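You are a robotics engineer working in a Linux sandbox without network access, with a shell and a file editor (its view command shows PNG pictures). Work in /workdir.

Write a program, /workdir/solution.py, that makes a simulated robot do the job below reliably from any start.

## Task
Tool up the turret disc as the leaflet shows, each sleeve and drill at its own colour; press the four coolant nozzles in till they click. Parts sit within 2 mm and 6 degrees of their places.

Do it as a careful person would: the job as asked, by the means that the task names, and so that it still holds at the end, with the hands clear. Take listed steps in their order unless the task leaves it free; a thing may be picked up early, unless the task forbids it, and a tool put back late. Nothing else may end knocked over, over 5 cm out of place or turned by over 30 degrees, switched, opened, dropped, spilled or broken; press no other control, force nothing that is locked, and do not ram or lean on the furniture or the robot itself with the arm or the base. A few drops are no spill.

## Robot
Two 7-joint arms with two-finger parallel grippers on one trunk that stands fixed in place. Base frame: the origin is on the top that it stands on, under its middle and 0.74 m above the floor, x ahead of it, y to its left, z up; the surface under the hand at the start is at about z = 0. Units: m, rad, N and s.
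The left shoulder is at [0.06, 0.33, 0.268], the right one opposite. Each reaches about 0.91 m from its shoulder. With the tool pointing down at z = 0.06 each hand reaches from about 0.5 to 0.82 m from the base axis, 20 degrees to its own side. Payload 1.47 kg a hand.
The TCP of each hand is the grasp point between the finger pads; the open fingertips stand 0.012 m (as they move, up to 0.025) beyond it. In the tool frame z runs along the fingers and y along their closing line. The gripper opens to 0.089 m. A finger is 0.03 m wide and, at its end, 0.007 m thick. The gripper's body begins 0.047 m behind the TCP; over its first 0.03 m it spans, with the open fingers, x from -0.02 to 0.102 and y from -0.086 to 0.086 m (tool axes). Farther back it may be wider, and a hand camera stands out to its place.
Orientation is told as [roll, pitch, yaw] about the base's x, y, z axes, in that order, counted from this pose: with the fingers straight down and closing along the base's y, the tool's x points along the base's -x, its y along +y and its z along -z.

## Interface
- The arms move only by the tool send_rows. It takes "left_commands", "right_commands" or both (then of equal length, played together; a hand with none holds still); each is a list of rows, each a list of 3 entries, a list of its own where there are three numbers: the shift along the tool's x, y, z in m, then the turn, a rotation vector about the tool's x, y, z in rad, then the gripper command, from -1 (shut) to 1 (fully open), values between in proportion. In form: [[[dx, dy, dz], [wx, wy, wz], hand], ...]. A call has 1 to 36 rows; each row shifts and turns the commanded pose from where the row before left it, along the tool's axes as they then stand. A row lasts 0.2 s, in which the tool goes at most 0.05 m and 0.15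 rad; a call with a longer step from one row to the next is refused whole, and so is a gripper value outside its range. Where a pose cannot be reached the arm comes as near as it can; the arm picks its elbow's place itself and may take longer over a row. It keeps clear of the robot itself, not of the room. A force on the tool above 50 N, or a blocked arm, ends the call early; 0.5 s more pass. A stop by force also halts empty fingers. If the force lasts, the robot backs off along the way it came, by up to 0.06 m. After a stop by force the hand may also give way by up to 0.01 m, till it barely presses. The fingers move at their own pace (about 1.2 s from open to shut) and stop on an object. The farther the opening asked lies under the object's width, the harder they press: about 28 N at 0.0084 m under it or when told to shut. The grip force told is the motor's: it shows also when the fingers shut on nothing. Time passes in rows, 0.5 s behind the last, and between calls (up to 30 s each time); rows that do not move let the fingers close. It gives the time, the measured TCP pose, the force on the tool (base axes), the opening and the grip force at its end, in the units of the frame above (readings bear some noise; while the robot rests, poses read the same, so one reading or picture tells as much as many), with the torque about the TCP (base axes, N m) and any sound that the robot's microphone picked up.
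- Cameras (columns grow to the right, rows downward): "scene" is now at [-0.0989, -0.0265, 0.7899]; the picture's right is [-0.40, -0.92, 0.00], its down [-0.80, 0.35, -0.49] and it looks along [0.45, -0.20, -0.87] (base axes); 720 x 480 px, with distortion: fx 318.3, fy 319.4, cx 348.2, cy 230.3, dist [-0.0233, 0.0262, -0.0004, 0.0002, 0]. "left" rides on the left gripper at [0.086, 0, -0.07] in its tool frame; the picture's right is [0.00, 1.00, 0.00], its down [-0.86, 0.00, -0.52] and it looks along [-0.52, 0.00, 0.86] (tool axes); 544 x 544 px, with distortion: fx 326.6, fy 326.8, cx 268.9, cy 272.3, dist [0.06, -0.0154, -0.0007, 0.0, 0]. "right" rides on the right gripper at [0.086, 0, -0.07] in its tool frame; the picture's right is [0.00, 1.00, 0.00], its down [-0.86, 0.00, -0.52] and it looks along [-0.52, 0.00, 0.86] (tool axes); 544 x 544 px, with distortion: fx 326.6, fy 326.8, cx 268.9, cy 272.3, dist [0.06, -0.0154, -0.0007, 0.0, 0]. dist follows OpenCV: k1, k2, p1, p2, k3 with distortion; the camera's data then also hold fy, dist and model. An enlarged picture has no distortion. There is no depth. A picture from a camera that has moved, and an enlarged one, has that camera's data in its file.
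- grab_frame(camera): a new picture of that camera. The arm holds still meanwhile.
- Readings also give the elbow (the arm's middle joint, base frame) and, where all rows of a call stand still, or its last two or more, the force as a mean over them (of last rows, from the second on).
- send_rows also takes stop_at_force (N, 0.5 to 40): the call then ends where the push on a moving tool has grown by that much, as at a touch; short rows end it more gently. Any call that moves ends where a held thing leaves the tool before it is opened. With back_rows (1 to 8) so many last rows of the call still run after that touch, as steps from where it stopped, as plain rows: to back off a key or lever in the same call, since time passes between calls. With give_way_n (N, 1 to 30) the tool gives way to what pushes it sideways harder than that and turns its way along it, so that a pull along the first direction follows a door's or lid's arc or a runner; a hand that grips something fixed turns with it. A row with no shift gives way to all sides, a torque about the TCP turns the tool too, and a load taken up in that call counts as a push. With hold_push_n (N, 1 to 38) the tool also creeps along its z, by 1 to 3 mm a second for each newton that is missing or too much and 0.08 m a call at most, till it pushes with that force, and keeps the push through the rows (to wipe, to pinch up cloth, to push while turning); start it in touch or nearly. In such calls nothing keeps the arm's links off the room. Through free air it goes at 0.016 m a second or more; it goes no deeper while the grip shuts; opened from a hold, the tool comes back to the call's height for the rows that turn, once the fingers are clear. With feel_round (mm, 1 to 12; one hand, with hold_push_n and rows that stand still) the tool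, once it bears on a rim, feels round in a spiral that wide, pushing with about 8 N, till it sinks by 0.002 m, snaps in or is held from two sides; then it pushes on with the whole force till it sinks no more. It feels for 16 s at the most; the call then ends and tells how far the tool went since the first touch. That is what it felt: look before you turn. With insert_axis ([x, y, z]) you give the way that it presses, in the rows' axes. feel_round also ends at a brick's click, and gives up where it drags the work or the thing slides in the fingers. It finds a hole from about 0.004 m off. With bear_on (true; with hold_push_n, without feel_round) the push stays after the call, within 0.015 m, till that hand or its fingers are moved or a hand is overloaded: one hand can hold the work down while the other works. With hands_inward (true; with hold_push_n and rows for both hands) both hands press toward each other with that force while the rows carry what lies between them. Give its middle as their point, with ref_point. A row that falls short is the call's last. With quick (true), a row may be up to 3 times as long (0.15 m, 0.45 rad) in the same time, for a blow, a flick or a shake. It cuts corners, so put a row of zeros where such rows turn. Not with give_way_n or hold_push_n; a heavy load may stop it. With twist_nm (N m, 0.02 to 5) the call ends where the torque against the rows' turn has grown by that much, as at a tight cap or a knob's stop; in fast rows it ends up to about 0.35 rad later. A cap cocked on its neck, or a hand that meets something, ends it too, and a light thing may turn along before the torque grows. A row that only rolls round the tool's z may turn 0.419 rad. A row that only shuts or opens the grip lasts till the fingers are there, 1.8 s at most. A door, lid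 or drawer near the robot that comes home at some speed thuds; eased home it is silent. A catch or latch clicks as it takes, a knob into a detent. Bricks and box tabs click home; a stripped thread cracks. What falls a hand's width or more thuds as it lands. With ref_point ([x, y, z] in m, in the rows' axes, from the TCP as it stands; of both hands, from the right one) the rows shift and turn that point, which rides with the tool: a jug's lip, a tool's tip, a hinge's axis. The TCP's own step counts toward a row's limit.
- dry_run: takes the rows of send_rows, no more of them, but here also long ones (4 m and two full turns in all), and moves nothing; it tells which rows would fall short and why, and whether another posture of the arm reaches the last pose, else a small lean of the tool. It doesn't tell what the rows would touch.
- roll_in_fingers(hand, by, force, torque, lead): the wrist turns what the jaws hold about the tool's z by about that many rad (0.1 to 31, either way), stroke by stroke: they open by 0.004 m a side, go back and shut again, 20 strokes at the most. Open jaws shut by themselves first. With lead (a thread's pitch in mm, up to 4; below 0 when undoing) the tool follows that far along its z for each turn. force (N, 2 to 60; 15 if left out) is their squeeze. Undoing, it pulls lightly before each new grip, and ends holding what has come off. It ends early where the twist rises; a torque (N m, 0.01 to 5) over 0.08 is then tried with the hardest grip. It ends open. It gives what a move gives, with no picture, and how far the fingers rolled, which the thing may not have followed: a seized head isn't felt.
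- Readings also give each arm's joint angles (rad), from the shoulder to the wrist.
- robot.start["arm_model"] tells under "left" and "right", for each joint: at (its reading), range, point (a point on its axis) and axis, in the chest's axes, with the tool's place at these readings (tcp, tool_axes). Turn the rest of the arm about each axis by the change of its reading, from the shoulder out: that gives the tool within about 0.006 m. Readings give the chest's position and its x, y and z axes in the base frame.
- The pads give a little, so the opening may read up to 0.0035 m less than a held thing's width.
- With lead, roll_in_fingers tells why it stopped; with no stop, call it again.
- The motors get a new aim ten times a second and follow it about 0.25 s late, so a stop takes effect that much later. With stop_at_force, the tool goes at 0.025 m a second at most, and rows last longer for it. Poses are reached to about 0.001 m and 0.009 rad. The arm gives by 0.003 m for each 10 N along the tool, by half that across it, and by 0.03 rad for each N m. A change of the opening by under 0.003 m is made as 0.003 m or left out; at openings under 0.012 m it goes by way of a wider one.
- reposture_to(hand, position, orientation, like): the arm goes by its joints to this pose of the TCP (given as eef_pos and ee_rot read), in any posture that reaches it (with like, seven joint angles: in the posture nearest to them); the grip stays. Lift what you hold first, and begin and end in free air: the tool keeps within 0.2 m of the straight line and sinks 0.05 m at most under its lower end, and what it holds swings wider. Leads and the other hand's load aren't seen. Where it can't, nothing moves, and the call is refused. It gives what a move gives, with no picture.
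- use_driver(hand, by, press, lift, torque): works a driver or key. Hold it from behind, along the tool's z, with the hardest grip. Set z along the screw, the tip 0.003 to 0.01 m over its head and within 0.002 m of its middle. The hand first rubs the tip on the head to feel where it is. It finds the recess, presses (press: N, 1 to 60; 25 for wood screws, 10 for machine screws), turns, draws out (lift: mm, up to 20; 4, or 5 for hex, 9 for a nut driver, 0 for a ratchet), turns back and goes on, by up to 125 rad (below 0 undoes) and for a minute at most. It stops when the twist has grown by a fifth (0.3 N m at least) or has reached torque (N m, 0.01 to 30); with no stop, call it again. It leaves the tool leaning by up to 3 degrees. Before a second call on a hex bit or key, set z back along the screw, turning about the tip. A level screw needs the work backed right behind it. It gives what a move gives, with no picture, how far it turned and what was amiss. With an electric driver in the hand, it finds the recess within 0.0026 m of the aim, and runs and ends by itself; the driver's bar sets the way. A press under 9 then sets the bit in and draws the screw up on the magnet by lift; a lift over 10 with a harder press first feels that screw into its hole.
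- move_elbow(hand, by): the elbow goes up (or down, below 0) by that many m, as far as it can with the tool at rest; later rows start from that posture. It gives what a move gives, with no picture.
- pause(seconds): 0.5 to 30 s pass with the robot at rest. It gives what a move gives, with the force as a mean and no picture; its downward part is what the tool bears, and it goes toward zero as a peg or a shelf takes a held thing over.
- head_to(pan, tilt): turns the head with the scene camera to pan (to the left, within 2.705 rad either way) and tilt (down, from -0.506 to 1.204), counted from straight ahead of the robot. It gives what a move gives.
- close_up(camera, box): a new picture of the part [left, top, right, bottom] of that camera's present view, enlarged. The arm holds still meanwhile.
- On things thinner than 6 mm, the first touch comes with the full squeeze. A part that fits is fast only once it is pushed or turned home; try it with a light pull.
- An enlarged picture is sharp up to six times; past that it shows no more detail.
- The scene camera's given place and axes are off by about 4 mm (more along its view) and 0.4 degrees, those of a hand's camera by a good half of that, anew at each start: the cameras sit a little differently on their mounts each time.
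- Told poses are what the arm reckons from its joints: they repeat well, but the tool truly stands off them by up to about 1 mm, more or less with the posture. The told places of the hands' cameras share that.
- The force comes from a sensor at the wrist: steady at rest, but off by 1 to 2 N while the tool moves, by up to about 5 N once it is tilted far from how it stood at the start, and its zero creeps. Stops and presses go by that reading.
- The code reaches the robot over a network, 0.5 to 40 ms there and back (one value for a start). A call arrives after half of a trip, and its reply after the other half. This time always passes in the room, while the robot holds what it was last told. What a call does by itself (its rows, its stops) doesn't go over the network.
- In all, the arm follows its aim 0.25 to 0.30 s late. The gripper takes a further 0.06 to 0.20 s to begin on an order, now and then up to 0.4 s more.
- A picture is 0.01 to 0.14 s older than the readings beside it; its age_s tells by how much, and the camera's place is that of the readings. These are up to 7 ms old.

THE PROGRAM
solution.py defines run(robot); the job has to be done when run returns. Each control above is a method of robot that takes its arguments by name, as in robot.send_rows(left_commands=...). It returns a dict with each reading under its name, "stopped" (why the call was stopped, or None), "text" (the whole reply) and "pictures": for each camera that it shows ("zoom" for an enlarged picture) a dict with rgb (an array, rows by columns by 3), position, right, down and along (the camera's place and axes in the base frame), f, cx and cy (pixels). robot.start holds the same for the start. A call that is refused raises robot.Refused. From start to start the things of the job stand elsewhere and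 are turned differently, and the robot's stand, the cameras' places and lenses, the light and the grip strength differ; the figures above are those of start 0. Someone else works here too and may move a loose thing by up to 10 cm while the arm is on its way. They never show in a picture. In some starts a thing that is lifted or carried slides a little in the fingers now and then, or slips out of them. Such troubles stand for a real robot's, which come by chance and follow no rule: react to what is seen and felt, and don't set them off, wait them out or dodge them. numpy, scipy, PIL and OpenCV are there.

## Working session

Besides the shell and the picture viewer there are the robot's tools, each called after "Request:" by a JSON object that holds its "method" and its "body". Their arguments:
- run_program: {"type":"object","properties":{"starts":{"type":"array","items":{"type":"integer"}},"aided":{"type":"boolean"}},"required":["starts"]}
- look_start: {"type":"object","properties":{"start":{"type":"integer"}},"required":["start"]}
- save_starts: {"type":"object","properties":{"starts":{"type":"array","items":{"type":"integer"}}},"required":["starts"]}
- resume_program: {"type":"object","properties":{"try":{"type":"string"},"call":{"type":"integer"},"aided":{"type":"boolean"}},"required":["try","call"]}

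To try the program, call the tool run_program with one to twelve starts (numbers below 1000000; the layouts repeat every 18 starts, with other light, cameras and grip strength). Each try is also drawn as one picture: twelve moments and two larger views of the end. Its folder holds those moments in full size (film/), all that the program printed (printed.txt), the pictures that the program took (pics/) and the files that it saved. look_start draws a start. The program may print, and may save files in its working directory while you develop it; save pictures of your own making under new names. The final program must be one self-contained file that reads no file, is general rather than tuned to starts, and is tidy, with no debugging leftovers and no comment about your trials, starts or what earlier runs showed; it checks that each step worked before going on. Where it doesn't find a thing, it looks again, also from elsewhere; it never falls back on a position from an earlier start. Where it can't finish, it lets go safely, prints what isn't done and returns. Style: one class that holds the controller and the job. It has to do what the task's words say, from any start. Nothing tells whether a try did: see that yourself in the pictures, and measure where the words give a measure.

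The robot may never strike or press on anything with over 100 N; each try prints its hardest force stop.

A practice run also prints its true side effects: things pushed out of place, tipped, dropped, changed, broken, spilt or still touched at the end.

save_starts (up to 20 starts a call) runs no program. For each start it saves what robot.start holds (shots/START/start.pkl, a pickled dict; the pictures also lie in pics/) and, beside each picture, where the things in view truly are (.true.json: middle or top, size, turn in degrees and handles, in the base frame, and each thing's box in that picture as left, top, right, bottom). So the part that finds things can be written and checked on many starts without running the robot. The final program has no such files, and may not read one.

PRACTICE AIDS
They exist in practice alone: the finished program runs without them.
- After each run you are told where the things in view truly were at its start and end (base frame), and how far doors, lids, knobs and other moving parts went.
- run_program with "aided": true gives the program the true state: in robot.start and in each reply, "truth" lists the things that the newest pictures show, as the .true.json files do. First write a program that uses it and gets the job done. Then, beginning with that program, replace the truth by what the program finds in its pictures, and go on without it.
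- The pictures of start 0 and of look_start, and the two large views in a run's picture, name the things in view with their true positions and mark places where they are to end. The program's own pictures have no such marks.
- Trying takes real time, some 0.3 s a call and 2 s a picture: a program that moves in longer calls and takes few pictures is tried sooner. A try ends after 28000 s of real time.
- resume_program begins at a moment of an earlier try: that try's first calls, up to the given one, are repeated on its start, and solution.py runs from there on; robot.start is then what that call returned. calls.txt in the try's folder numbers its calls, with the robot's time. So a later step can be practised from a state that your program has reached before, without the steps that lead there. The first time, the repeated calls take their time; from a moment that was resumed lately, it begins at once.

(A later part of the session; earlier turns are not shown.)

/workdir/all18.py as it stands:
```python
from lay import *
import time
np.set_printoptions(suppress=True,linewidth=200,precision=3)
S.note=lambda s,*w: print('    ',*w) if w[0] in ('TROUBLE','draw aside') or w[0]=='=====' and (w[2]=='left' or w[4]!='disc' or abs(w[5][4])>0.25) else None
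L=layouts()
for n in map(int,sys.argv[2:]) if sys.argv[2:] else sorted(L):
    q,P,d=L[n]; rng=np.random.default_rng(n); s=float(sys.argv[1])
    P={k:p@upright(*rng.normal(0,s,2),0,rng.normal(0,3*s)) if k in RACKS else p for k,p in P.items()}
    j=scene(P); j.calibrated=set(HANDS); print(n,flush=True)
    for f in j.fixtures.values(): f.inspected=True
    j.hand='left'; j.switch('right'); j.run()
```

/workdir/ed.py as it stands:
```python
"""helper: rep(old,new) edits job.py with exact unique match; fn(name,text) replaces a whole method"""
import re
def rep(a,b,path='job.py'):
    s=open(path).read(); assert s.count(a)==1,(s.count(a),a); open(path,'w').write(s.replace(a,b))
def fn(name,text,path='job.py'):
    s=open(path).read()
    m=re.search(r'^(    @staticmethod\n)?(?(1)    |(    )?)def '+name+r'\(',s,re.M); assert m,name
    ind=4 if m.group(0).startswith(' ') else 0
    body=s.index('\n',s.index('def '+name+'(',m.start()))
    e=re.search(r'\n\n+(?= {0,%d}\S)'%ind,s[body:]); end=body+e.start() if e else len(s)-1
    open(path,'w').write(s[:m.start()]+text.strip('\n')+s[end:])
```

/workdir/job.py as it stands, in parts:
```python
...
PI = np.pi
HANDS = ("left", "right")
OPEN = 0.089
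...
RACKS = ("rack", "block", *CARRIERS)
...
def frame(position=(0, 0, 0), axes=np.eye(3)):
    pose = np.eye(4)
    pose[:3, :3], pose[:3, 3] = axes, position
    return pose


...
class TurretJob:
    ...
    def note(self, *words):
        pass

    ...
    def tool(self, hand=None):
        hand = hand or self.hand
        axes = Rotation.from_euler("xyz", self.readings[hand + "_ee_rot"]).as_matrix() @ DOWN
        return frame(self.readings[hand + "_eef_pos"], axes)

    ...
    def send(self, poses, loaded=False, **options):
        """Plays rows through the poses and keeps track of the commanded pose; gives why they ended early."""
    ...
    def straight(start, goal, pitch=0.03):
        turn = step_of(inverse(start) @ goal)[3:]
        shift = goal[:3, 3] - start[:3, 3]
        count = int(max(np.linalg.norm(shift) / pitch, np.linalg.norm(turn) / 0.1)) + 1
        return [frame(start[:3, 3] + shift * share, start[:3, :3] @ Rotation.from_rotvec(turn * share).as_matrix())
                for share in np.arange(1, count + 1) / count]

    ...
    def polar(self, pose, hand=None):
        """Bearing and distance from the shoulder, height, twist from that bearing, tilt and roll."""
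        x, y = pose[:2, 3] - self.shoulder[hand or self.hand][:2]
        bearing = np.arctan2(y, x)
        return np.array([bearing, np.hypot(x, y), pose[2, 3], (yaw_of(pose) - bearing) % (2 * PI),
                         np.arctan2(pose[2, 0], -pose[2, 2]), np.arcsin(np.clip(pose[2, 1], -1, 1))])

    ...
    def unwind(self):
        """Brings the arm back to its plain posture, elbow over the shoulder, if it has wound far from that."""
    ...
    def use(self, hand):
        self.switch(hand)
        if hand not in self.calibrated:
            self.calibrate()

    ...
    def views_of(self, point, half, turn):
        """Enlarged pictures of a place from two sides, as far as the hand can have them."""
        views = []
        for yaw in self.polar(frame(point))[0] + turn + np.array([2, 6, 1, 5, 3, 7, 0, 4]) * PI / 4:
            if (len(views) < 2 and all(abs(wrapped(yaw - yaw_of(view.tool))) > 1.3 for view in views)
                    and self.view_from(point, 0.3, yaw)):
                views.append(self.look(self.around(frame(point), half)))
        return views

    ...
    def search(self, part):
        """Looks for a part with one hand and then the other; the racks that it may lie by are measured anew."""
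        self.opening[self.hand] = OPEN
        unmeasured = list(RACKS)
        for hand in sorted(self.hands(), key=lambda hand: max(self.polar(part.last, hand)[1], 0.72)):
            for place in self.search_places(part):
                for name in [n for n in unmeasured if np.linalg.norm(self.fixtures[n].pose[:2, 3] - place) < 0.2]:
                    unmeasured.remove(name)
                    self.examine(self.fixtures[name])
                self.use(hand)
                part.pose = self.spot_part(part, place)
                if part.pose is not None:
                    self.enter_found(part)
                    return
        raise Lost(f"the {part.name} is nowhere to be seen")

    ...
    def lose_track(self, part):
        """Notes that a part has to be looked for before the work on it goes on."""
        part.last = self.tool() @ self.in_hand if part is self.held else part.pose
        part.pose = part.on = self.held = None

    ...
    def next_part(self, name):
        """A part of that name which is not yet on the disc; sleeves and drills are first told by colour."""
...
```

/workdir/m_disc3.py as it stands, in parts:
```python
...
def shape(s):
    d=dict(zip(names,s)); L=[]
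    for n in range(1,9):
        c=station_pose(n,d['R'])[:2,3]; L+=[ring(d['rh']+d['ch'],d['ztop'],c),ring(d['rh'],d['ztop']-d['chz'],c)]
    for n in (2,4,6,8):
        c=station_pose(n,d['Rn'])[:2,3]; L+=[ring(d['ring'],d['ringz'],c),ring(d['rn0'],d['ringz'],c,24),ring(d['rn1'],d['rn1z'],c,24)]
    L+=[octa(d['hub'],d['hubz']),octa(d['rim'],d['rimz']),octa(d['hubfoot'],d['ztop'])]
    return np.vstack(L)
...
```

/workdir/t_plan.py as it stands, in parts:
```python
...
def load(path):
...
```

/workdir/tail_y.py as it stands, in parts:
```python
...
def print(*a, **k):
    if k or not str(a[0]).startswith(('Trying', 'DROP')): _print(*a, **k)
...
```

View /workdir/v/a.png

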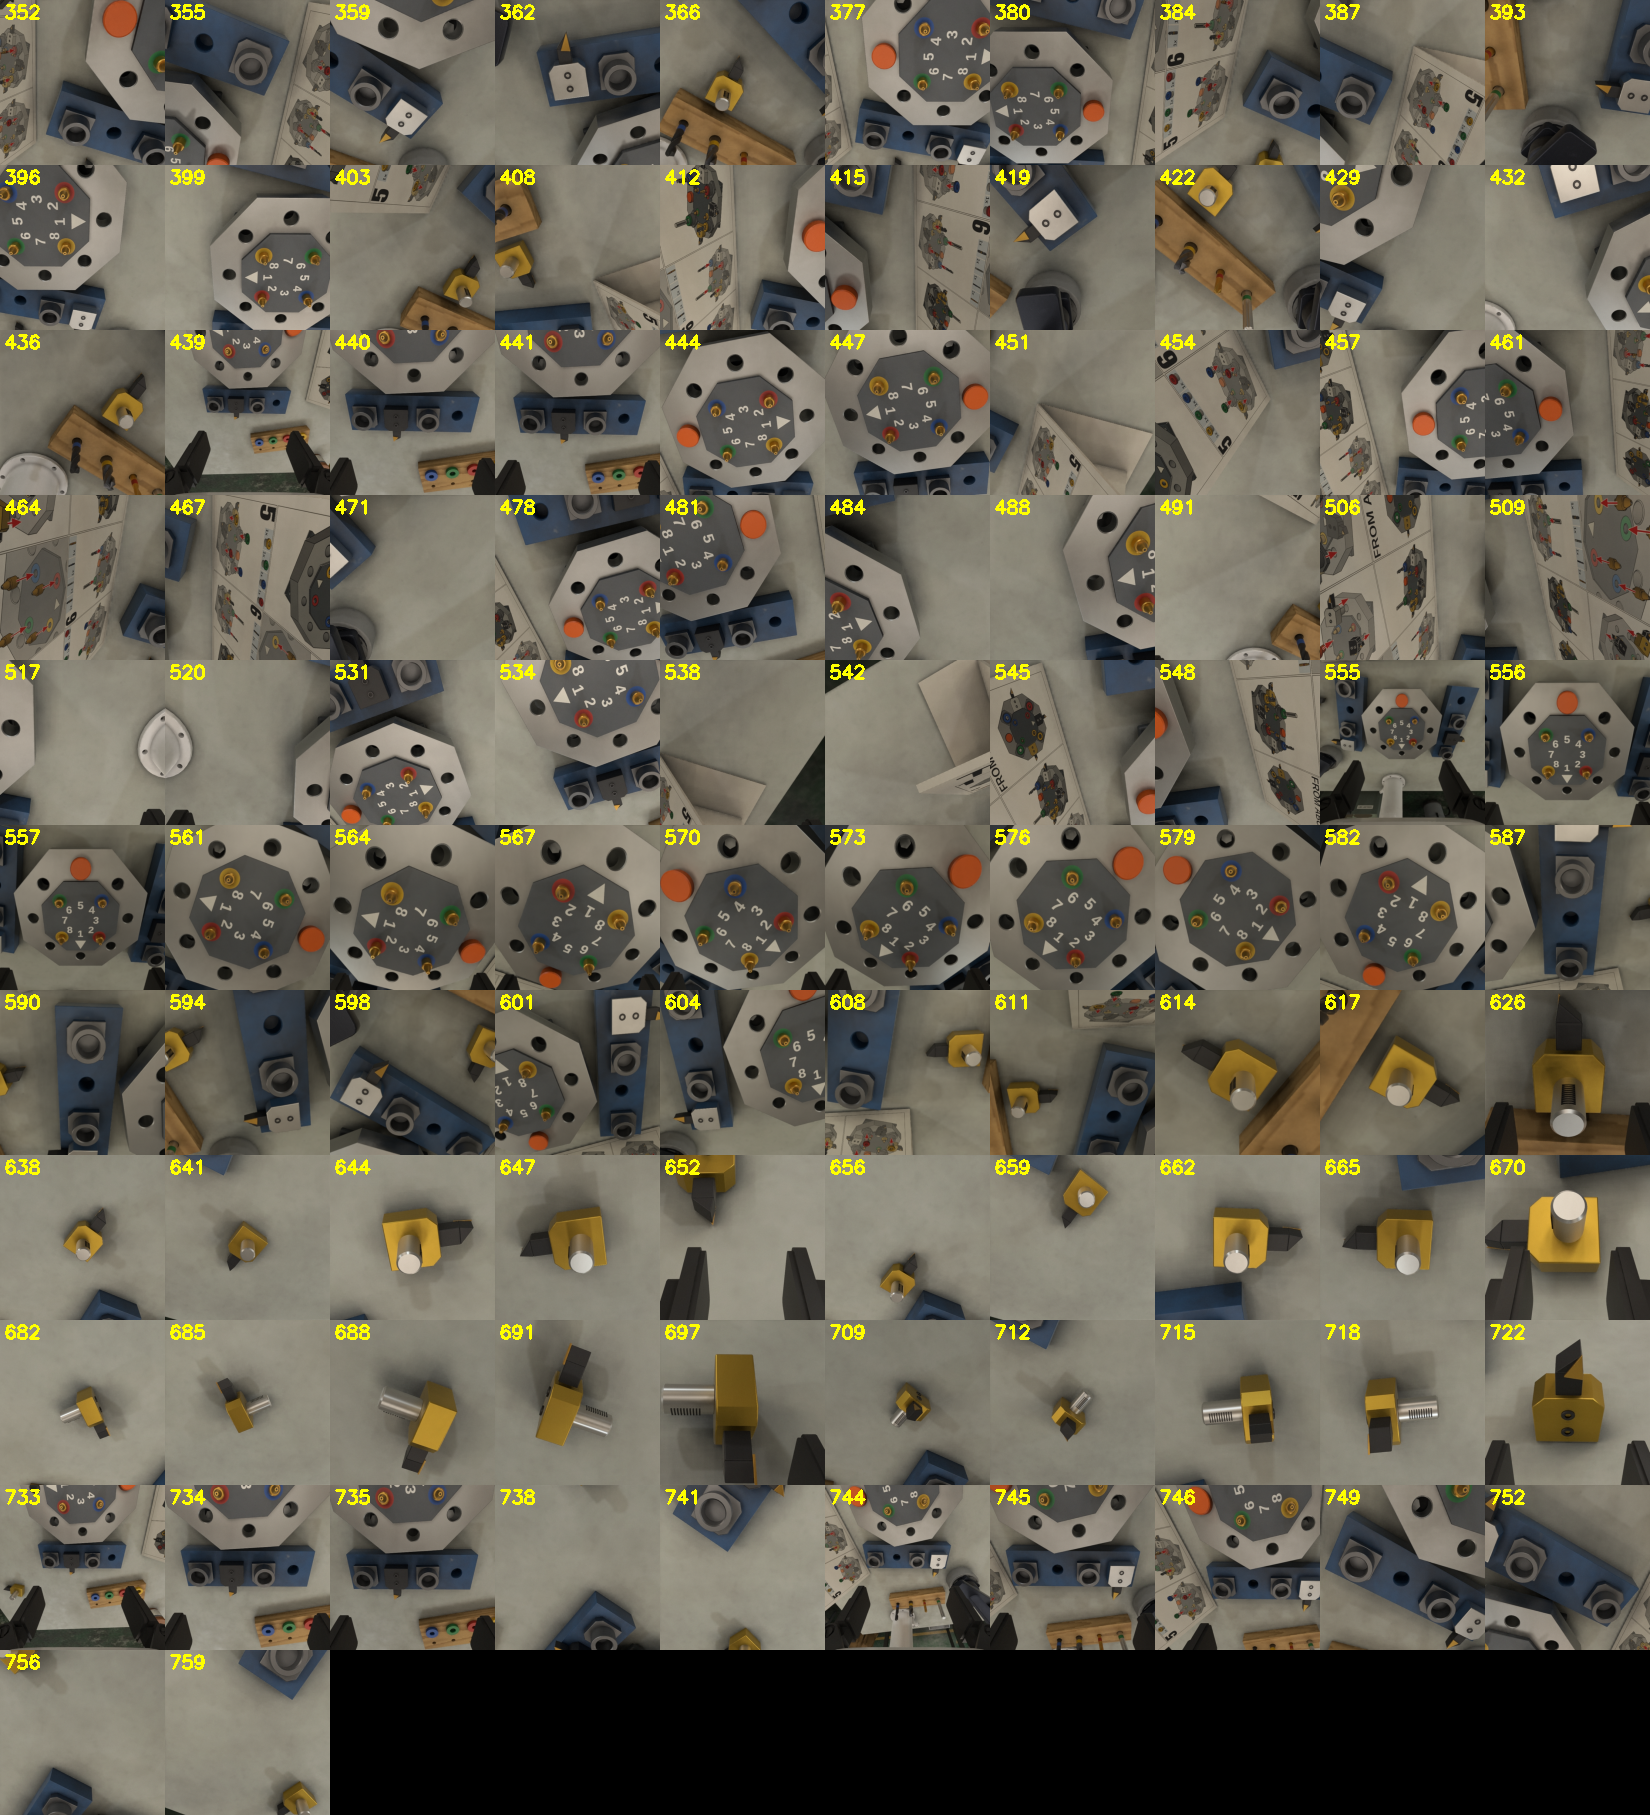

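```bash
cd /workdir && python3 -m pyflakes solution.py 2>&1 | head; cat > /tmp/unused.py <<'E'
import ast,sys,re
src=open('solution.py').read(); t=ast.parse(src)
for f in ast.walk(t):
    if isinstance(f,ast.FunctionDef):
        st={n.id for n in ast.walk(f) if isinstance(n,ast.Name) and isinstance(n.ctx,ast.Store)}
        ld={n.id for n in ast.walk(f) if isinstance(n,ast.Name) and isinstance(n.ctx,ast.Load)}
        args={a.arg for a in f.args.args}
        u=(st|args)-ld-{'_'}
        if u: print(f.name,u)
        if len(re.findall(r'\b'+f.name+r'\b',src))<2: print('unused fn',f.name)
for n in t.body:
    if isinstance(n,ast.Assign):
        for x in ast.walk(n.targets[0]):
            if isinstance(x,ast.Name) and len(re.findall(r'\b'+x.id+r'\b',src))<2: print('unused',x.id)
E
python3 /tmp/unused.py; cat strip.py; grep -n -A42 "def spot_part" job.py; grep -n -B3 -A8 "stop_at_force=30" job.py; grep -n -B2 -A3 'agree = float' job.py; cat dev.py; cat tail_x.py
```

```text
python3.13: No module named pyflakes
unused fn __init__
draw_aside {'stopped'}
"""job.py without its note hooks -> stdout"""
import ast,sys
src=open('job.py').read(); lines=src.split('\n'); drop=set()
for n in ast.walk(ast.parse(src)):
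    if isinstance(n,ast.Expr) and isinstance(n.value,ast.Call) and getattr(n.value.func,'attr','')=='note':
        drop|=set(range(n.lineno,n.end_lineno+1))
    if isinstance(n,ast.FunctionDef) and n.name=='note': drop|=set(range(n.lineno,n.end_lineno+2))
sys.stdout.write('\n'.join(l for i,l in enumerate(lines,1) if i not in drop))
1160:    def spot_part(self, part, place):
1161-        """The part's pose if it lies near that place and new views bear that out."""
1162-        over_disc = np.linalg.norm(place - self.fixtures["disc"].pose[:2, 3]) < 0.12
1163-        point = np.r_[place, 0.11 if over_disc else 0.05]
1164-        self.unwind()
1165-        views = self.views_of(point, 0.115, 0)
1166-        if len(views) < 2:
1167-            return None
1168-        seats = [fixture.pose @ local for fixture, local in ((part.home, part.slot), (self.fixtures["disc"], part.seat))
1169-                 if local is not None and np.linalg.norm((fixture.pose @ local)[:2, 3] - place) < 0.07]
1170-        for seat in seats:
1171-            if not part.shape.keyed and all(self.agreement(view, part, seat) > 0.6 for view in views):
1172-                return seat
1173-        found = [self.settle(views, part, pose) for pose in (part.last, *seats)]
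1174-        if not any(evidence > 0.2 and agree > 0.78 for evidence, agree, _ in found):
1175-            found += [self.settle(order, part, pose)
1176-                      for order in (views, views[::-1]) for pose in self.guesses(order[0], part, point)]
1177-        evidence, agree, pose = max(found, key=lambda match: match[0])
1178-        self.note("spotted", part.name, np.round(point, 3), round(evidence, 2), round(agree, 2), np.round(step_of(pose), 3))
1179-        if evidence < 0.08:
1180-            return None
1181-        middle = pose @ frame(part.shape.middle)
1182-        views = self.views_of(middle[:3, 3], 0.07, PI / 4)
1183-        if len(views) < 2:
1184-            return None
1185-        turns = [(0, 0, 0), (PI, 0, 0), *0.25 * np.eye(3)[:2], *-0.25 * np.eye(3)[:2]]
1186-        turns += [(0, 0, turn) for turn in np.arange(1, 8) * PI / 4 if part.shape.keyed]
1187-        found = [self.settle(views, part, middle @ nudge([0, 0, 0, *turn]) @ frame(-part.shape.middle))
1188-                 for turn in turns]
1189-        evidence, agree, pose = max(found, key=lambda match: match[0])
1190-        self.note("confirmed", round(evidence, 2), round(agree, 2), np.round(step_of(pose), 3), round(pose[2, 2], 2))
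1191-        return pose if evidence > 0.12 and agree > 0.6 else None
1192-
1193-    @staticmethod
1194-    def search_places(part):
1195-        """Where a part was last known, then its slot, then places farther and farther round."""
1196-        last = part.last[:2, 3]
1197-        yield last
1198-        slot = (part.home.pose @ part.slot)[:2, 3]
1199-        if np.linalg.norm(slot - last) > 0.03:
1200-            yield slot
1201-        for shift in sorted(itertools.product(range(-3, 4), repeat=2), key=np.linalg.norm)[1:37]:
1202-            yield last + 0.085 * np.array(shift)
1526-                self.use(hand)
1527-                if self.passable(part, grasp, place):
1528-                    take = self.take_hold(part, grasp)
1529:                    stopped = self.send(self.straight(take, shift @ take, 0.002) + [shift @ take], stop_at_force=30)
1530-                    self.note("drawn", stopped, self.force(), np.round((self.tool() - take)[:3, 3], 4))
1531-                    self.relocate(rack, upright(*(self.tool() - take)[:2, 3]) @ rack.pose)
1532-                    self.set_opening(part.grip.gap)
1533-                    self.shift_to(raised(self.aim[self.hand], self.hover_height(part)), 0.01)
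1534-                    self.examine(rack)
1535-                    return
1536-
1537-    def make_room(self):
722-                thing.pose = change @ thing.pose
723-            total, pivot = total + step, pivot @ nudge(step)
724:        agree = float((found & (np.abs(offset - rates @ step) < 1.0)).mean())
725-        self.note("fit", things[0].name, len(offset), round(agree, 2), np.round(total * 1000, 2))
726-        return agree
727-


# ================= development wrapper (not part of the final program)
import time as _time, pickle as _pickle, os as _os, traceback as _tb
class DevJob(TurretJob):
    def __init__(self, robot):
        self.logf = open("log.txt", "w"); self.nv = 0; self.t0 = _time.time()
        np.set_printoptions(suppress=True, linewidth=200)
        super().__init__(robot)
    quiet = False; seen = None
    def note(self, *words):
        if self.quiet: return
        print(f"[{self.readings.get('clock', 0):.0f}s c{getattr(self.robot, 'n', 0)} v{self.nv}]", *words, file=self.logf, flush=True)
    def look(self, points=None):
        view = super().look(points); self.nv += 1; view.n = self.nv; view.k = 0
        if self.seen is not None: self.seen.append(view)
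        return view
    def fit(self, views, things, pivot, span, doubt, *a, **k):
        if self.quiet: return super().fit(views, things, pivot, span, doubt)
        view = views[-1]
        allthings = [*self.fixtures.values(), *self.parts]
        state = dict(view={k_: v for k_, v in vars(view).items() if k_ not in ('rgb', 'image')}, things=[(t.name, t.pose) for t in allthings],
                     idx=[next(i for i, t in enumerate(allthings) if t is x) for x in things], pivot=pivot, span=span, doubt=doubt, a=a, k=k)
        r = super().fit(views, things, pivot, span, doubt, *a, **k)
        _os.makedirs("fits", exist_ok=True)
        if view.k == 0: cv2.imwrite(f"fits/{view.n:03d}.jpg", view.rgb[:, :, ::-1].astype(np.uint8), [1, 97])
        state['after'] = [t.pose for t in things]; state['r'] = r
        _pickle.dump(state, open(f"fits/{view.n:03d}_{view.k}.pkl", "wb")); view.k += 1
        return r
    def check_hold(self, stopped):
        p = self.held
        try: super().check_hold(stopped)
        except Trouble:
            self.note("DROP", p.name, "tool", self.tool()[:3, 3], "home", (p.home.pose @ p.slot)[:3, 3], stopped)
            print("DROP", p.name, np.round(self.tool()[:3, 3] - (p.home.pose @ p.slot)[:3, 3], 3))
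            raise
    def settle(self, *a):
        self.quiet = True
        try: return super().settle(*a)
        finally: self.quiet = False
    def spot_part(self, part, place):
        self.seen = []
        pose = super().spot_part(part, place)
        if self.seen:
            part.pose = pose; ims = []
            for v in self.seen:
                im = np.clip(v.rgb[:, :, ::-1] * min(2.0, 170 / np.percentile(v.rgb, 85)), 0, 255).astype(np.uint8)
                for u, w in project(v, self.edges_in(v, [part])[:, :3]) if pose is not None else (): cv2.circle(im, (int(u * 16), int(w * 16)), 14, (255, 0, 255), -1, cv2.LINE_AA, 4)
                ims.append(im)
            cv2.imwrite(f"search_{self.nv:03d}.jpg", np.hstack(ims)); part.pose = None
            views = [{k: (x.astype(np.uint8) if k == 'rgb' else x) for k, x in vars(v).items() if k != 'image'} for v in self.seen]
            _pickle.dump(dict(views=views, place=place, pose=pose, index=[p is part for p in self.parts].index(True), truth=self.robot.truth,
                              fixtures={k: f.pose for k, f in self.fixtures.items()}, free=self.free_spots, last=part.last, hand=self.hand, shoulder=self.shoulder,
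                              parts=[(p.name, p.pose, p.home.name, p.slot, p.on and p.on.name) for p in self.parts]), open(f"search_{self.nv:03d}.pkl", "wb"))
        self.seen = None
        return pose
    def survey(self):
        if not self.fixtures: super().survey()
    def mount_part(self, *a, **k):
        _os.makedirs("states", exist_ok=True)
        state = {k_: v for k_, v in vars(self).items() if k_ not in ('robot', 'logf', 't0')}
        state['readings'] = {k_: v for k_, v in self.readings.items() if k_ != 'pictures'}
        state['lens'] = {h: {k_: (v if k_ != 'rgb' else v[:, :1]) for k_, v in l.items()} for h, l in self.lens.items()}
        _pickle.dump(state, open(f"states/{self.robot.n:04d}.pkl", "wb"))
        return super().mount_part(*a, **k)
class _Count:
    def __init__(self, robot): self.r = robot; self.truth = None; self.n = 0; self.start = robot.start; self.Refused = robot.Refused; self.f = open("replies.txt", "w")
    def __getattr__(self, name):
        def call(**k):
            self.n += 1; rep = getattr(self.r, name)(**k)
            if rep.get('truth'): self.truth = rep['truth']
            extra = [l for l in rep['text'].split('\n') if not l.startswith(('left_', 'right_', 'chest', 'head', 'clock', 'left joints', 'right joints'))]
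            h = 'left' if 'left_commands' in k or k.get('hand') == 'left' else 'right'
            if name not in ('close_up',):
                print(self.n, name, h, {a: (len(b) if 'commands' in a else b) for a, b in k.items()}, rep.get('clock'), rep.get(h + '_eef_pos'), rep.get(h + '_ee_rot'), 'F', rep.get(h + '_force'),
                  'w', rep.get(h + '_gripper_width'), rep.get(h + '_finger_force'), 'j', rep.get(h + '_joint angles'), rep['stopped'], extra, file=self.f, flush=True)
            return rep
        return call
def run(robot):
    if 'arm_model' in robot.start and 'left' in robot.start['pictures']:
        job = DevJob(_Count(robot))
    else:
        path, *extra = open('/workdir/RESUME').read().strip().split('\n'); state = _pickle.load(open(path, 'rb')); state.pop('shapes'); state.pop('columns', 0)
        real = robot.start; robot.start = _pickle.load(open('/workdir/shots/0/start.pkl', 'rb'))
        job = DevJob(_Count(robot)); robot.start = real
        vars(job).update(state); job.robot.n = int(path[-8:-4])
        for t in job.fixtures.values(): t.draws = getattr(t, 'draws', 0)
        for t in job.parts: t.failed = getattr(t, 'failed', []); t.last = getattr(t, 'last', None); t.grip = None; t.graze = 0; t.laid = []; t.refused = []; t.seat = getattr(t, 'seat', None)
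        if 'readings' not in state: job.readings = robot.pause(seconds=0.5); job.robot.n += 1
        for t in [*job.fixtures.values(), *job.parts]: t.shape = job.shapes[t.name]; U, _, W = np.linalg.svd(t.pose[:3, :3]); t.pose = frame(t.pose[:3, 3], U @ W)
        exec('\n'.join(extra), globals(), dict(job=job, robot=robot))
    try:
        job.run()
    except Exception:
        job.note(_tb.format_exc()); print(_tb.format_exc()[-200:])
    job.note("real time", _time.time() - job.t0, "cpu", _time.process_time())

# ---- practice only: lets each part fall once, to try the recovery
def _pick(self, part, grasp):
    if part.on is not part.home or getattr(part, 'dropped', 0):
        return TurretJob.pick(self, part, grasp)
    part.dropped = 1; rng = self.rng
    take = self.take_hold(part, grasp); self.held, part.on = part, None
    lift = max(part.shape.stem, 0.026 * ("drill" in part.name))
    a, d = rng.uniform(0, 2 * PI), rng.uniform(0.002, 0.012)
    goal = upright(d * np.cos(a), d * np.sin(a), lift + rng.uniform(0.004, 0.035)) @ take @ nudge([0, 0, 0, *rng.normal(0, 0.07, 2), 0])
    self.follow(self.straight(take, raised(take, lift + 0.003), 0.008) + self.straight(raised(take, lift + 0.003), goal))
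    self.set_opening(part.grip.width + 0.015); self.stay(2)
    self.opening[self.hand] = 0
    self.send(self.straight(goal, raised(goal, 0.04), 0.04))
    self.in_hand = inverse(self.tool()) @ goal @ self.in_hand
    self.check_hold("left the tool")
def _step(self, name, local):
    try:
        _do(self, name, local)
    except Lost as lost:
        self.note("LOST", lost); print("LOST", lost)
        if self.held: self.let_go()
        self.parts = [p for p in self.parts if not (getattr(p, 'dropped', 0) and p.name == name and p.on is not self.fixtures['disc'])]
        if name == 'boring holder' or 'sleeve' in name:
            self.todo[1:] = [s for s in self.todo[1:] if np.abs(s[1][:2, 3] - local[:2, 3]).max() > 0.001]
def _steps(self):
    self.rng = rng = np.random.default_rng(int(self.robot.start['pictures']['right']['rgb'].astype(int).sum()))
    s = TurretJob.steps(self); a, b = rng.permutation(4)[:2]
    return [s[a], s[4], s[5 + rng.integers(3)], s[8 + a], s[8 + b], s[12 + a], s[12 + b], s[16 + a], s[16 + b]]
_do = DevJob.do_step
DevJob.pick, DevJob.do_step, DevJob.steps = _pick, _step, _steps
```

```bash
cd /workdir && cat > /tmp/e.py <<'E'
from ed import *
rep('''        views = []
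        for yaw in self.polar(frame(point))[0] + turn''','''        self.opening[self.hand] = OPEN
        self.unwind()
        views = []
        for yaw in self.polar(frame(point))[0] + turn''')
rep('''        point = np.r_[place, 0.11 if over_disc else 0.05]
        self.unwind()
''','''        point = np.r_[place, 0.11 if over_disc else 0.05]
''')
rep('''        if evidence < 0.08:
            return None
        middle = pose @ frame(part.shape.middle)
        views = self.views_of(middle[:3, 3], 0.07, PI / 4)
        if len(views) < 2:
            return None
''','''        return self.confirm(part, pose) if evidence > 0.08 else None

    def confirm(self, part, pose):
        """Looks closely at a likely pose of a lost part, with either hand; gives the pose if the part is there."""
        middle = pose @ frame(part.shape.middle)
        for hand in sorted(HANDS, key=lambda hand: hand != self.hand):
            self.use(hand)
            views = self.views_of(middle[:3, 3], 0.07, PI / 4)
            if len(views) == 2:
                break
        else:
            return None
''')
rep('''        evidence, agree, pose = max(found, key=lambda match: match[0])
        self.note("spotted", part.name, np.round(point, 3), round(evidence, 2), round(agree, 2),''','''        evidence, _, pose = max(found, key=lambda match: match[0])
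        self.note("spotted", part.name, np.round(point, 3), round(evidence, 2), round(_, 2),''')
rep('''        self.opening[self.hand] = OPEN
        unmeasured = list(RACKS)''','''        unmeasured = list(RACKS)''')
rep('''                    stopped = self.send(self.straight(take, shift @ take, 0.002) + [shift @ take], stop_at_force=30)
                    self.note("drawn", stopped,''','''                    self.send(self.straight(take, shift @ take, 0.002) + [shift @ take], stop_at_force=30)
                    self.note("drawn", self.readings["stopped"],''')
rep('''        agree = float((found & (np.abs(offset - rates @ step) < 1.0)).mean())
        self.note("fit", things[0].name, len(offset), round(agree, 2), np.round(total * 1000, 2))
        return agree
''','''        agreeing = found & (np.abs(offset - rates @ step) < 1.0)
        self.note("fit", things[0].name, len(offset), round(agreeing.mean(), 2), np.round(total * 1000, 2))
        return float(agreeing.mean())
''')
E
PYTHONPATH=. python3 /tmp/e.py; diff job_v13.py job.py; grep -n -A16 "def search(self" job.py; cat tail_y.py
```

```text
724,726c724,726
<         agree = float((found & (np.abs(offset - rates @ step) < 1.0)).mean())
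<         self.note("fit", things[0].name, len(offset), round(agree, 2), np.round(total * 1000, 2))
<         return agree
---
>         agreeing = found & (np.abs(offset - rates @ step) < 1.0)
>         self.note("fit", things[0].name, len(offset), round(agreeing.mean(), 2), np.round(total * 1000, 2))
>         return float(agreeing.mean())
1152a1153,1154
>         self.opening[self.hand] = OPEN
>         self.unwind()
1164d1165
<         self.unwind()
1177,1180c1178,1183
<         evidence, agree, pose = max(found, key=lambda match: match[0])
<         self.note("spotted", part.name, np.round(point, 3), round(evidence, 2), round(agree, 2), np.round(step_of(pose), 3))
<         if evidence < 0.08:
<             return None
---
>         evidence, _, pose = max(found, key=lambda match: match[0])
>         self.note("spotted", part.name, np.round(point, 3), round(evidence, 2), round(_, 2), np.round(step_of(pose), 3))
>         return self.confirm(part, pose) if evidence > 0.08 else None
> 
>     def confirm(self, part, pose):
>         """Looks closely at a likely pose of a lost part, with either hand; gives the pose if the part is there."""
1182,1183c1185,1190
<         views = self.views_of(middle[:3, 3], 0.07, PI / 4)
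<         if len(views) < 2:
---
>         for hand in sorted(HANDS, key=lambda hand: hand != self.hand):
>             self.use(hand)
>             views = self.views_of(middle[:3, 3], 0.07, PI / 4)
>             if len(views) == 2:
>                 break
>         else:
1206d1212
<         self.opening[self.hand] = OPEN
1529,1530c1535,1536
<                     stopped = self.send(self.straight(take, shift @ take, 0.002) + [shift @ take], stop_at_force=30)
<                     self.note("drawn", stopped, self.force(), np.round((self.tool() - take)[:3, 3], 4))
---
>                     self.send(self.straight(take, shift @ take, 0.002) + [shift @ take], stop_at_force=30)
>                     self.note("drawn", self.readings["stopped"], self.force(), np.round((self.tool() - take)[:3, 3], 4))
1211:    def search(self, part):
1212-        """Looks for a part with one hand and then the other; the racks that it may lie by are measured anew."""
1213-        unmeasured = list(RACKS)
1214-        for hand in sorted(self.hands(), key=lambda hand: max(self.polar(part.last, hand)[1], 0.72)):
1215-            for place in self.search_places(part):
1216-                for name in [n for n in unmeasured if np.linalg.norm(self.fixtures[n].pose[:2, 3] - place) < 0.2]:
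1217-                    unmeasured.remove(name)
1218-                    self.examine(self.fixtures[name])
1219-                self.use(hand)
1220-                part.pose = self.spot_part(part, place)
1221-                if part.pose is not None:
1222-                    self.enter_found(part)
1223-                    return
1224-        raise Lost(f"the {part.name} is nowhere to be seen")
1225-
1226-    def enter_found(self, part):
1227-        """Notes whether a part that was found is back in its slot, and looks again at the leaflet if it lies there."""

# ---- practice only: lets parts fall and shifts the belief of racks, to try the recovery
P_FOOL, P_NEAR, P_CARRY = 0.0, 0.1, 0.2
def _take(self, part, grasp):
    rng = self.rng
    if part.on is part.home and not hasattr(part, 'fate'):
        part.fate = rng.choice(['fool', 'near', 'carry', ''], p=[P_FOOL, P_NEAR, P_CARRY, 1 - P_FOOL - P_NEAR - P_CARRY])
        if part.fate == 'fool':
            a, d = rng.uniform(0, 2 * PI), rng.uniform(0.01, 0.1)
            if rng.random() < 0.4: a = PI / 2 * rng.choice([-1, 1])
            pose = part.home.pose @ upright(d * np.cos(a), d * np.sin(a), 0, rng.normal(0, 0.15) * (rng.random() < 0.5))
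            hover = backed(pose @ inverse(part.home.pose) @ part.pose @ grasp, self.hover_height(part))
            if self.clearance([hover], self.outline(part.grip.gap)) > 0.005 and self.strain(hover, self.hand) < np.inf:
                self.note("FOOL", part.name, np.round(step_of(inverse(part.home.pose) @ pose), 3))
                self.relocate(part.home, pose)
    return TurretJob.take_hold(self, part, grasp)
def _pick(self, part, grasp):
    rng = self.rng
    take = self.take_hold(part, grasp); self.held, part.on, part.refused = part, None, []
    if getattr(part, 'fate', '') != 'near':
        return self.follow(self.straight(take, raised(take, 0.04), 0.008) + [raised(take, self.hover_height(part))])
    part.fate = ''
    lift = max(part.shape.stem, 0.026 * ("drill" in part.name))
    a, d = rng.uniform(0, 2 * PI), rng.uniform(0.002, 0.008)
    goal = upright(d * np.cos(a), d * np.sin(a), lift + rng.uniform(0.004, 0.035)) @ take @ nudge([0, 0, 0, *rng.normal(0, 0.05, 2), 0])
    self.follow(self.straight(take, raised(take, lift + 0.003), 0.008) + self.straight(raised(take, lift + 0.003), goal))
    self.set_opening(part.grip.width + 0.015); self.stay(2)
    self.opening[self.hand] = 0
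    self.send(self.straight(goal, raised(goal, 0.04), 0.04))
    self.in_hand = inverse(self.tool()) @ goal @ self.in_hand
    self.check_hold("left the tool")
def _put(self, fixture, local):
    part = self.held
    if getattr(part, 'fate', '') == 'carry':
        part.fate = ''
        goal = raised(fixture.pose @ local @ inverse(self.in_hand), self.hover_height(part))
        poses = next(self.routes(self.polar_now(), self.polar(goal), self.outline(self.width(), part, self.in_hand)), None)
        if poses and self.in_reach(poses):
            k = self.rng.integers(1, len(poses)); poses = poses + [poses[-1]] * 3
            rows = self.rows_through(poses[:k + 3][:36]); rows = rows[self.hand + '_commands']
            for row in rows[-3:]: row[2] = float(2 * (part.grip.width + 0.02) / OPEN - 1)
            self.readings = self.robot.send_rows(**{self.hand + '_commands': rows}); self.aim[self.hand] = self.tool()
            self.set_opening(part.grip.width + 0.02)
            self.check_hold("left the tool")
    return TurretJob.put(self, fixture, local)
def _step(self, step):
    while step:
        try:
            TurretJob.do_step(self, step)
        except Lost as lost:
            self.note("LOST", lost); print("LOST", lost)
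            if self.held: self.let_go()
            name, local = step.pop(0)
            bad = [p for p in self.parts if p.pose is None] or [p for p in self.parts if p.name == name and p.on is None]
            for p in bad: p.name = 'junk'
            self.parts = [p for p in self.parts if p.pose is not None]
            if name == 'boring holder' or 'sleeve' in name:
                for s in self.todo:
                    if s is not step: s[:] = [x for x in s if np.abs(x[1][:2, 3] - local[:2, 3]).max() > 0.001]
def _steps(self):
    self.rng = np.random.default_rng(int(self.robot.start['pictures']['right']['rgb'].astype(int).sum()))
    return TurretJob.steps()
_print = print
def print(*a, **k):
    if k or not str(a[0]).startswith(('Trying', 'DROP')): _print(*a, **k)
DevJob.take_hold, DevJob.pick, DevJob.put, DevJob.do_step, DevJob.steps = _take, _pick, _put, _step, _steps
```

```bash
cd /workdir && cat > /tmp/e.py <<'E'
from ed import *
rep('''        self.opening[self.hand] = OPEN
        self.unwind()
        views = []
''','''        self.unwind()
        views = []
''')
rep('''        unmeasured = list(RACKS)''','''        self.opening[self.hand] = OPEN
        unmeasured = list(RACKS)''')
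E
PYTHONPATH=. python3 /tmp/e.py; cp solution.py final_v13.py; cp job.py job_v14.py; python3 all18.py 0.002 1 | tail -3; ./build
```

```text
1
     draw aside boring holder orange carrier -0.0020721841380013095 [ 0.008 -0.006] 0.007836371458740443
```

Request:
{"method": "run_program", "body": {"starts": [73]}}

```text
start 73: the program ran to its end; ended at 824 s after 705 calls; force stops 0; side effects: none; picture: runs/043_start73/film.png
truly, at the start (base frame, m): black roughing holder middle [0.435, -0.278, 0.035], turned -47.0 degrees; silver finishing holder middle [0.142, -0.012, 0.035], turned 122.0 degrees; orange blanking stopper middle [0.515, -0.182, 0.036], turned -47.0 degrees; boring holder middle [0.308, 0.073, 0.041], turned 122.0 degrees; boring holder middle [0.381, -0.311, 0.041], turned -47.0 degrees; boring holder middle [0.472, -0.227, 0.041], turned -47.0 degrees; green reducing sleeve middle [0.646, -0.304, 0.023], turned -36.0 degrees; red reducing sleeve middle [0.679, -0.259, 0.023], turned -36.0 degrees; yellow reducing sleeve middle [0.712, -0.214, 0.023], turned -36.0 degrees; blue reducing sleeve middle [0.613, -0.349, 0.023], turned -36.0 degrees; coolant nozzle middle [0.653, -0.379, 0.038], turned -36.0 degrees; coolant nozzle middle [0.686, -0.334, 0.038], turned -36.0 degrees; coolant nozzle middle [0.719, -0.289, 0.038], turned -36.0 degrees; coolant nozzle middle [0.753, -0.244, 0.038], turned -36.0 degrees; leaflet middle [0.522, 0.095, 0.133], turned -43.0 degrees; right holder carrier middle [0.447, -0.245, 0.02], turned -47.0 degrees
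truly, at the end (base frame, m): black roughing holder middle [0.256, -0.196, 0.065], turned -135.0 degrees; silver finishing holder middle [0.412, -0.199, 0.065], turned -45.0 degrees; gold threading holder middle [0.255, -0.042, 0.065], turned 135.0 degrees; orange blanking stopper middle [0.397, -0.055, 0.066], turned -45.0 degrees; boring holder middle [0.333, -0.215, 0.071], turned -90.0 degrees; boring holder middle [0.428, -0.12, 0.071], turned 0.0 degrees; boring holder middle [0.332, -0.025, 0.071], turned 90.0 degrees; green reducing sleeve middle [0.332, -0.028, 0.101], turned 5.0 degrees; machine reamer middle [0.332, -0.028, 0.137], turned 32.0 degrees; red reducing sleeve middle [0.333, -0.212, 0.101], turned -31.0 degrees; core drill middle [0.241, -0.12, 0.128], turned -30.0 degrees; blue reducing sleeve middle [0.425, -0.12, 0.101], turned 0.0 degrees; stub drill middle [0.425, -0.12, 0.133], turned -60.0 degrees; coolant nozzle middle [0.279, -0.12, 0.088], turned 3.0 degrees; coolant nozzle middle [0.386, -0.12, 0.088], turned 0.0 degrees; coolant nozzle middle [0.332, -0.067, 0.088], turned 0.0 degrees
```

```bash
cd /workdir && sed -n 236,262p runs/042_start73/calls.txt; ls runs/043_start73/states; python3 - <<'E'
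import pickle,glob,sys
sys.argv=['x']
import importlib.util
for f in sorted(glob.glob('runs/043_start73/states/*.pkl'))[:8]:
    s=pickle.load(open(f,'rb')); print(f,[n for st in s['todo'] for n,_ in st][:2], s['hand'], s['calibrated'])
E
cat runs/042_start73/pics/288_zoom.json | head -c 600; echo; cat runs/042_start73/pics/296_zoom.json | head -c 600; cat RESUME
```

```text
236 322.4 s send_rows
237 323.3 s send_rows
238 324.2 s send_rows
239 325.2 s send_rows
240 326.1 s send_rows
241 327.0 s send_rows
242 327.9 s send_rows
243 328.9 s send_rows
244 329.8 s send_rows
245 330.8 s send_rows
246 331.7 s send_rows
247 332.8 s send_rows
248 334.1 s send_rows
249 334.1 s close_up
250 334.5 s dry_run
251 334.5 s dry_run
252 338.2 s send_rows
253 338.2 s close_up
254 339.7 s send_rows
255 341.4 s send_rows
256 343.3 s send_rows
257 345.5 s send_rows
258 347.6 s send_rows
259 347.7 s dry_run
260 353.8 s send_rows
261 353.8 s close_up
262 353.9 s close_up
0030.pkl
0115.pkl
0152.pkl
0185.pkl
0218.pkl
0247.pkl
0264.pkl
0281.pkl
0298.pkl
0315.pkl
0334.pkl
0351.pkl
0368.pkl
0389.pkl
0410.pkl
0427.pkl
0444.pkl
0496.pkl
0586.pkl
0649.pkl
runs/043_start73/states/0030.pkl ['nozzle', 'nozzle'] right set()
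runs/043_start73/states/0115.pkl ['nozzle', 'nozzle'] right {'right'}
runs/043_start73/states/0152.pkl ['nozzle', 'nozzle'] right {'right'}
runs/043_start73/states/0185.pkl ['nozzle', 'stopper'] right {'right'}
runs/043_start73/states/0218.pkl ['stopper', 'gold holder'] right {'right'}
runs/043_start73/states/0247.pkl ['gold holder', 'silver holder'] right {'right'}
runs/043_start73/states/0264.pkl ['silver holder', 'black holder'] right {'right'}
runs/043_start73/states/0281.pkl ['black holder', 'boring holder'] right {'right'}
{"position": [0.2087, 0.109, 0.2022], "right": [0.8457, 0.5336, 0.0], "down": [0.4575, -0.725, 0.515], "along": [0.2748, -0.4355, -0.8572], "f": 813.1, "cx": 259.4, "cy": 309.0, "age_s": 0.103}
{"position": [0.3036, -0.0949, 0.3312], "right": [-0.8465, -0.5323, 0.0061], "down": [-0.4529, 0.7262, 0.5173], "along": [-0.2797, 0.4352, -0.8558], "f": 337.3, "cx": 268.9, "cy": 271.7, "age_s": 0.081}/workdir/runs/034_start37/states/0186.pkl
job.readings = robot.pause(seconds=0.5); job.robot.n = 198; job.aim[job.hand] = job.tool()
p = job.next_part('nozzle'); p.pose = upright(0.507, -0.086, 0.138); job.lose_track(p); job.todo = job.todo[:1]
```

```bash
cd /workdir && grep close_up runs/042_start73/calls.txt | awk '{print $1}' > /tmp/a; ls runs/042_start73/pics | grep zoom.png | sort -n | cut -d_ -f1 > /tmp/b; paste /tmp/a /tmp/b | awk '$2>250 && $2<345' | tr '\n' ';'
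```

```text
220	253;224	257;231	264;232	265;249	283;253	288;261	296;262	297;263	298;266	302;269	305;272	309;275	312;278	315;281	319;284	322;287	326;294	333;301	341;
```

```bash
cd /workdir && cat > RESUME <<'E'
/workdir/runs/043_start73/states/0247.pkl
job.readings = robot.pause(seconds=0.5); job.robot.n = 259; job.aim = {h: job.tool(h) for h in HANDS}
p = job.next_part('gold holder'); job.lose_track(p); job.todo = [job.todo[1][:1]]
E
```

```text
(no output)
```

Request:
{"method": "resume_program", "body": {"try": "042_start73", "call": 258}}

```text
start 73: the program ran to its end; ended at 1319 s after 299 calls; force stops 0; side effects: none; picture: runs/044_start73/film.png
truly, at the start (base frame, m): black roughing holder middle [0.435, -0.278, 0.035], turned -47.0 degrees; silver finishing holder middle [0.142, -0.012, 0.035], turned 122.0 degrees; orange blanking stopper middle [0.515, -0.182, 0.036], turned -47.0 degrees; boring holder middle [0.308, 0.073, 0.041], turned 122.0 degrees; boring holder middle [0.381, -0.311, 0.041], turned -47.0 degrees; boring holder middle [0.472, -0.227, 0.041], turned -47.0 degrees; green reducing sleeve middle [0.646, -0.304, 0.023], turned -36.0 degrees; red reducing sleeve middle [0.679, -0.259, 0.023], turned -36.0 degrees; yellow reducing sleeve middle [0.712, -0.214, 0.023], turned -36.0 degrees; blue reducing sleeve middle [0.613, -0.349, 0.023], turned -36.0 degrees; coolant nozzle middle [0.653, -0.379, 0.038], turned -36.0 degrees; coolant nozzle middle [0.686, -0.334, 0.038], turned -36.0 degrees; coolant nozzle middle [0.719, -0.289, 0.038], turned -36.0 degrees; coolant nozzle middle [0.753, -0.244, 0.038], turned -36.0 degrees; leaflet middle [0.522, 0.095, 0.133], turned -43.0 degrees; right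 holder carrier middle [0.447, -0.245, 0.02], turned -47.0 degrees
truly, at the end (base frame, m): black roughing holder middle [0.438, -0.281, 0.035], turned -49.0 degrees; silver finishing holder middle [0.142, -0.012, 0.035], turned 122.0 degrees; gold threading holder middle [0.255, -0.042, 0.065], turned 135.0 degrees; orange blanking stopper middle [0.397, -0.055, 0.066], turned -46.0 degrees; boring holder middle [0.308, 0.072, 0.041], turned 122.0 degrees; boring holder middle [0.383, -0.312, 0.041], turned -49.0 degrees; boring holder middle [0.477, -0.231, 0.041], turned -47.0 degrees; green reducing sleeve middle [0.646, -0.304, 0.023], turned -36.0 degrees; red reducing sleeve middle [0.679, -0.259, 0.023], turned -36.0 degrees; blue reducing sleeve middle [0.613, -0.349, 0.023], turned -36.0 degrees; coolant nozzle middle [0.28, -0.12, 0.088], turned 2.0 degrees; coolant nozzle middle [0.385, -0.12, 0.088], turned 2.0 degrees; coolant nozzle middle [0.332, -0.067, 0.088], turned 0.0 degrees
Trying again, as the gold holder is not where it was.
DROP gold holder [ 0.119 -0.46   0.155]
Trying again, as the gold holder slipped out of the fingers.
```

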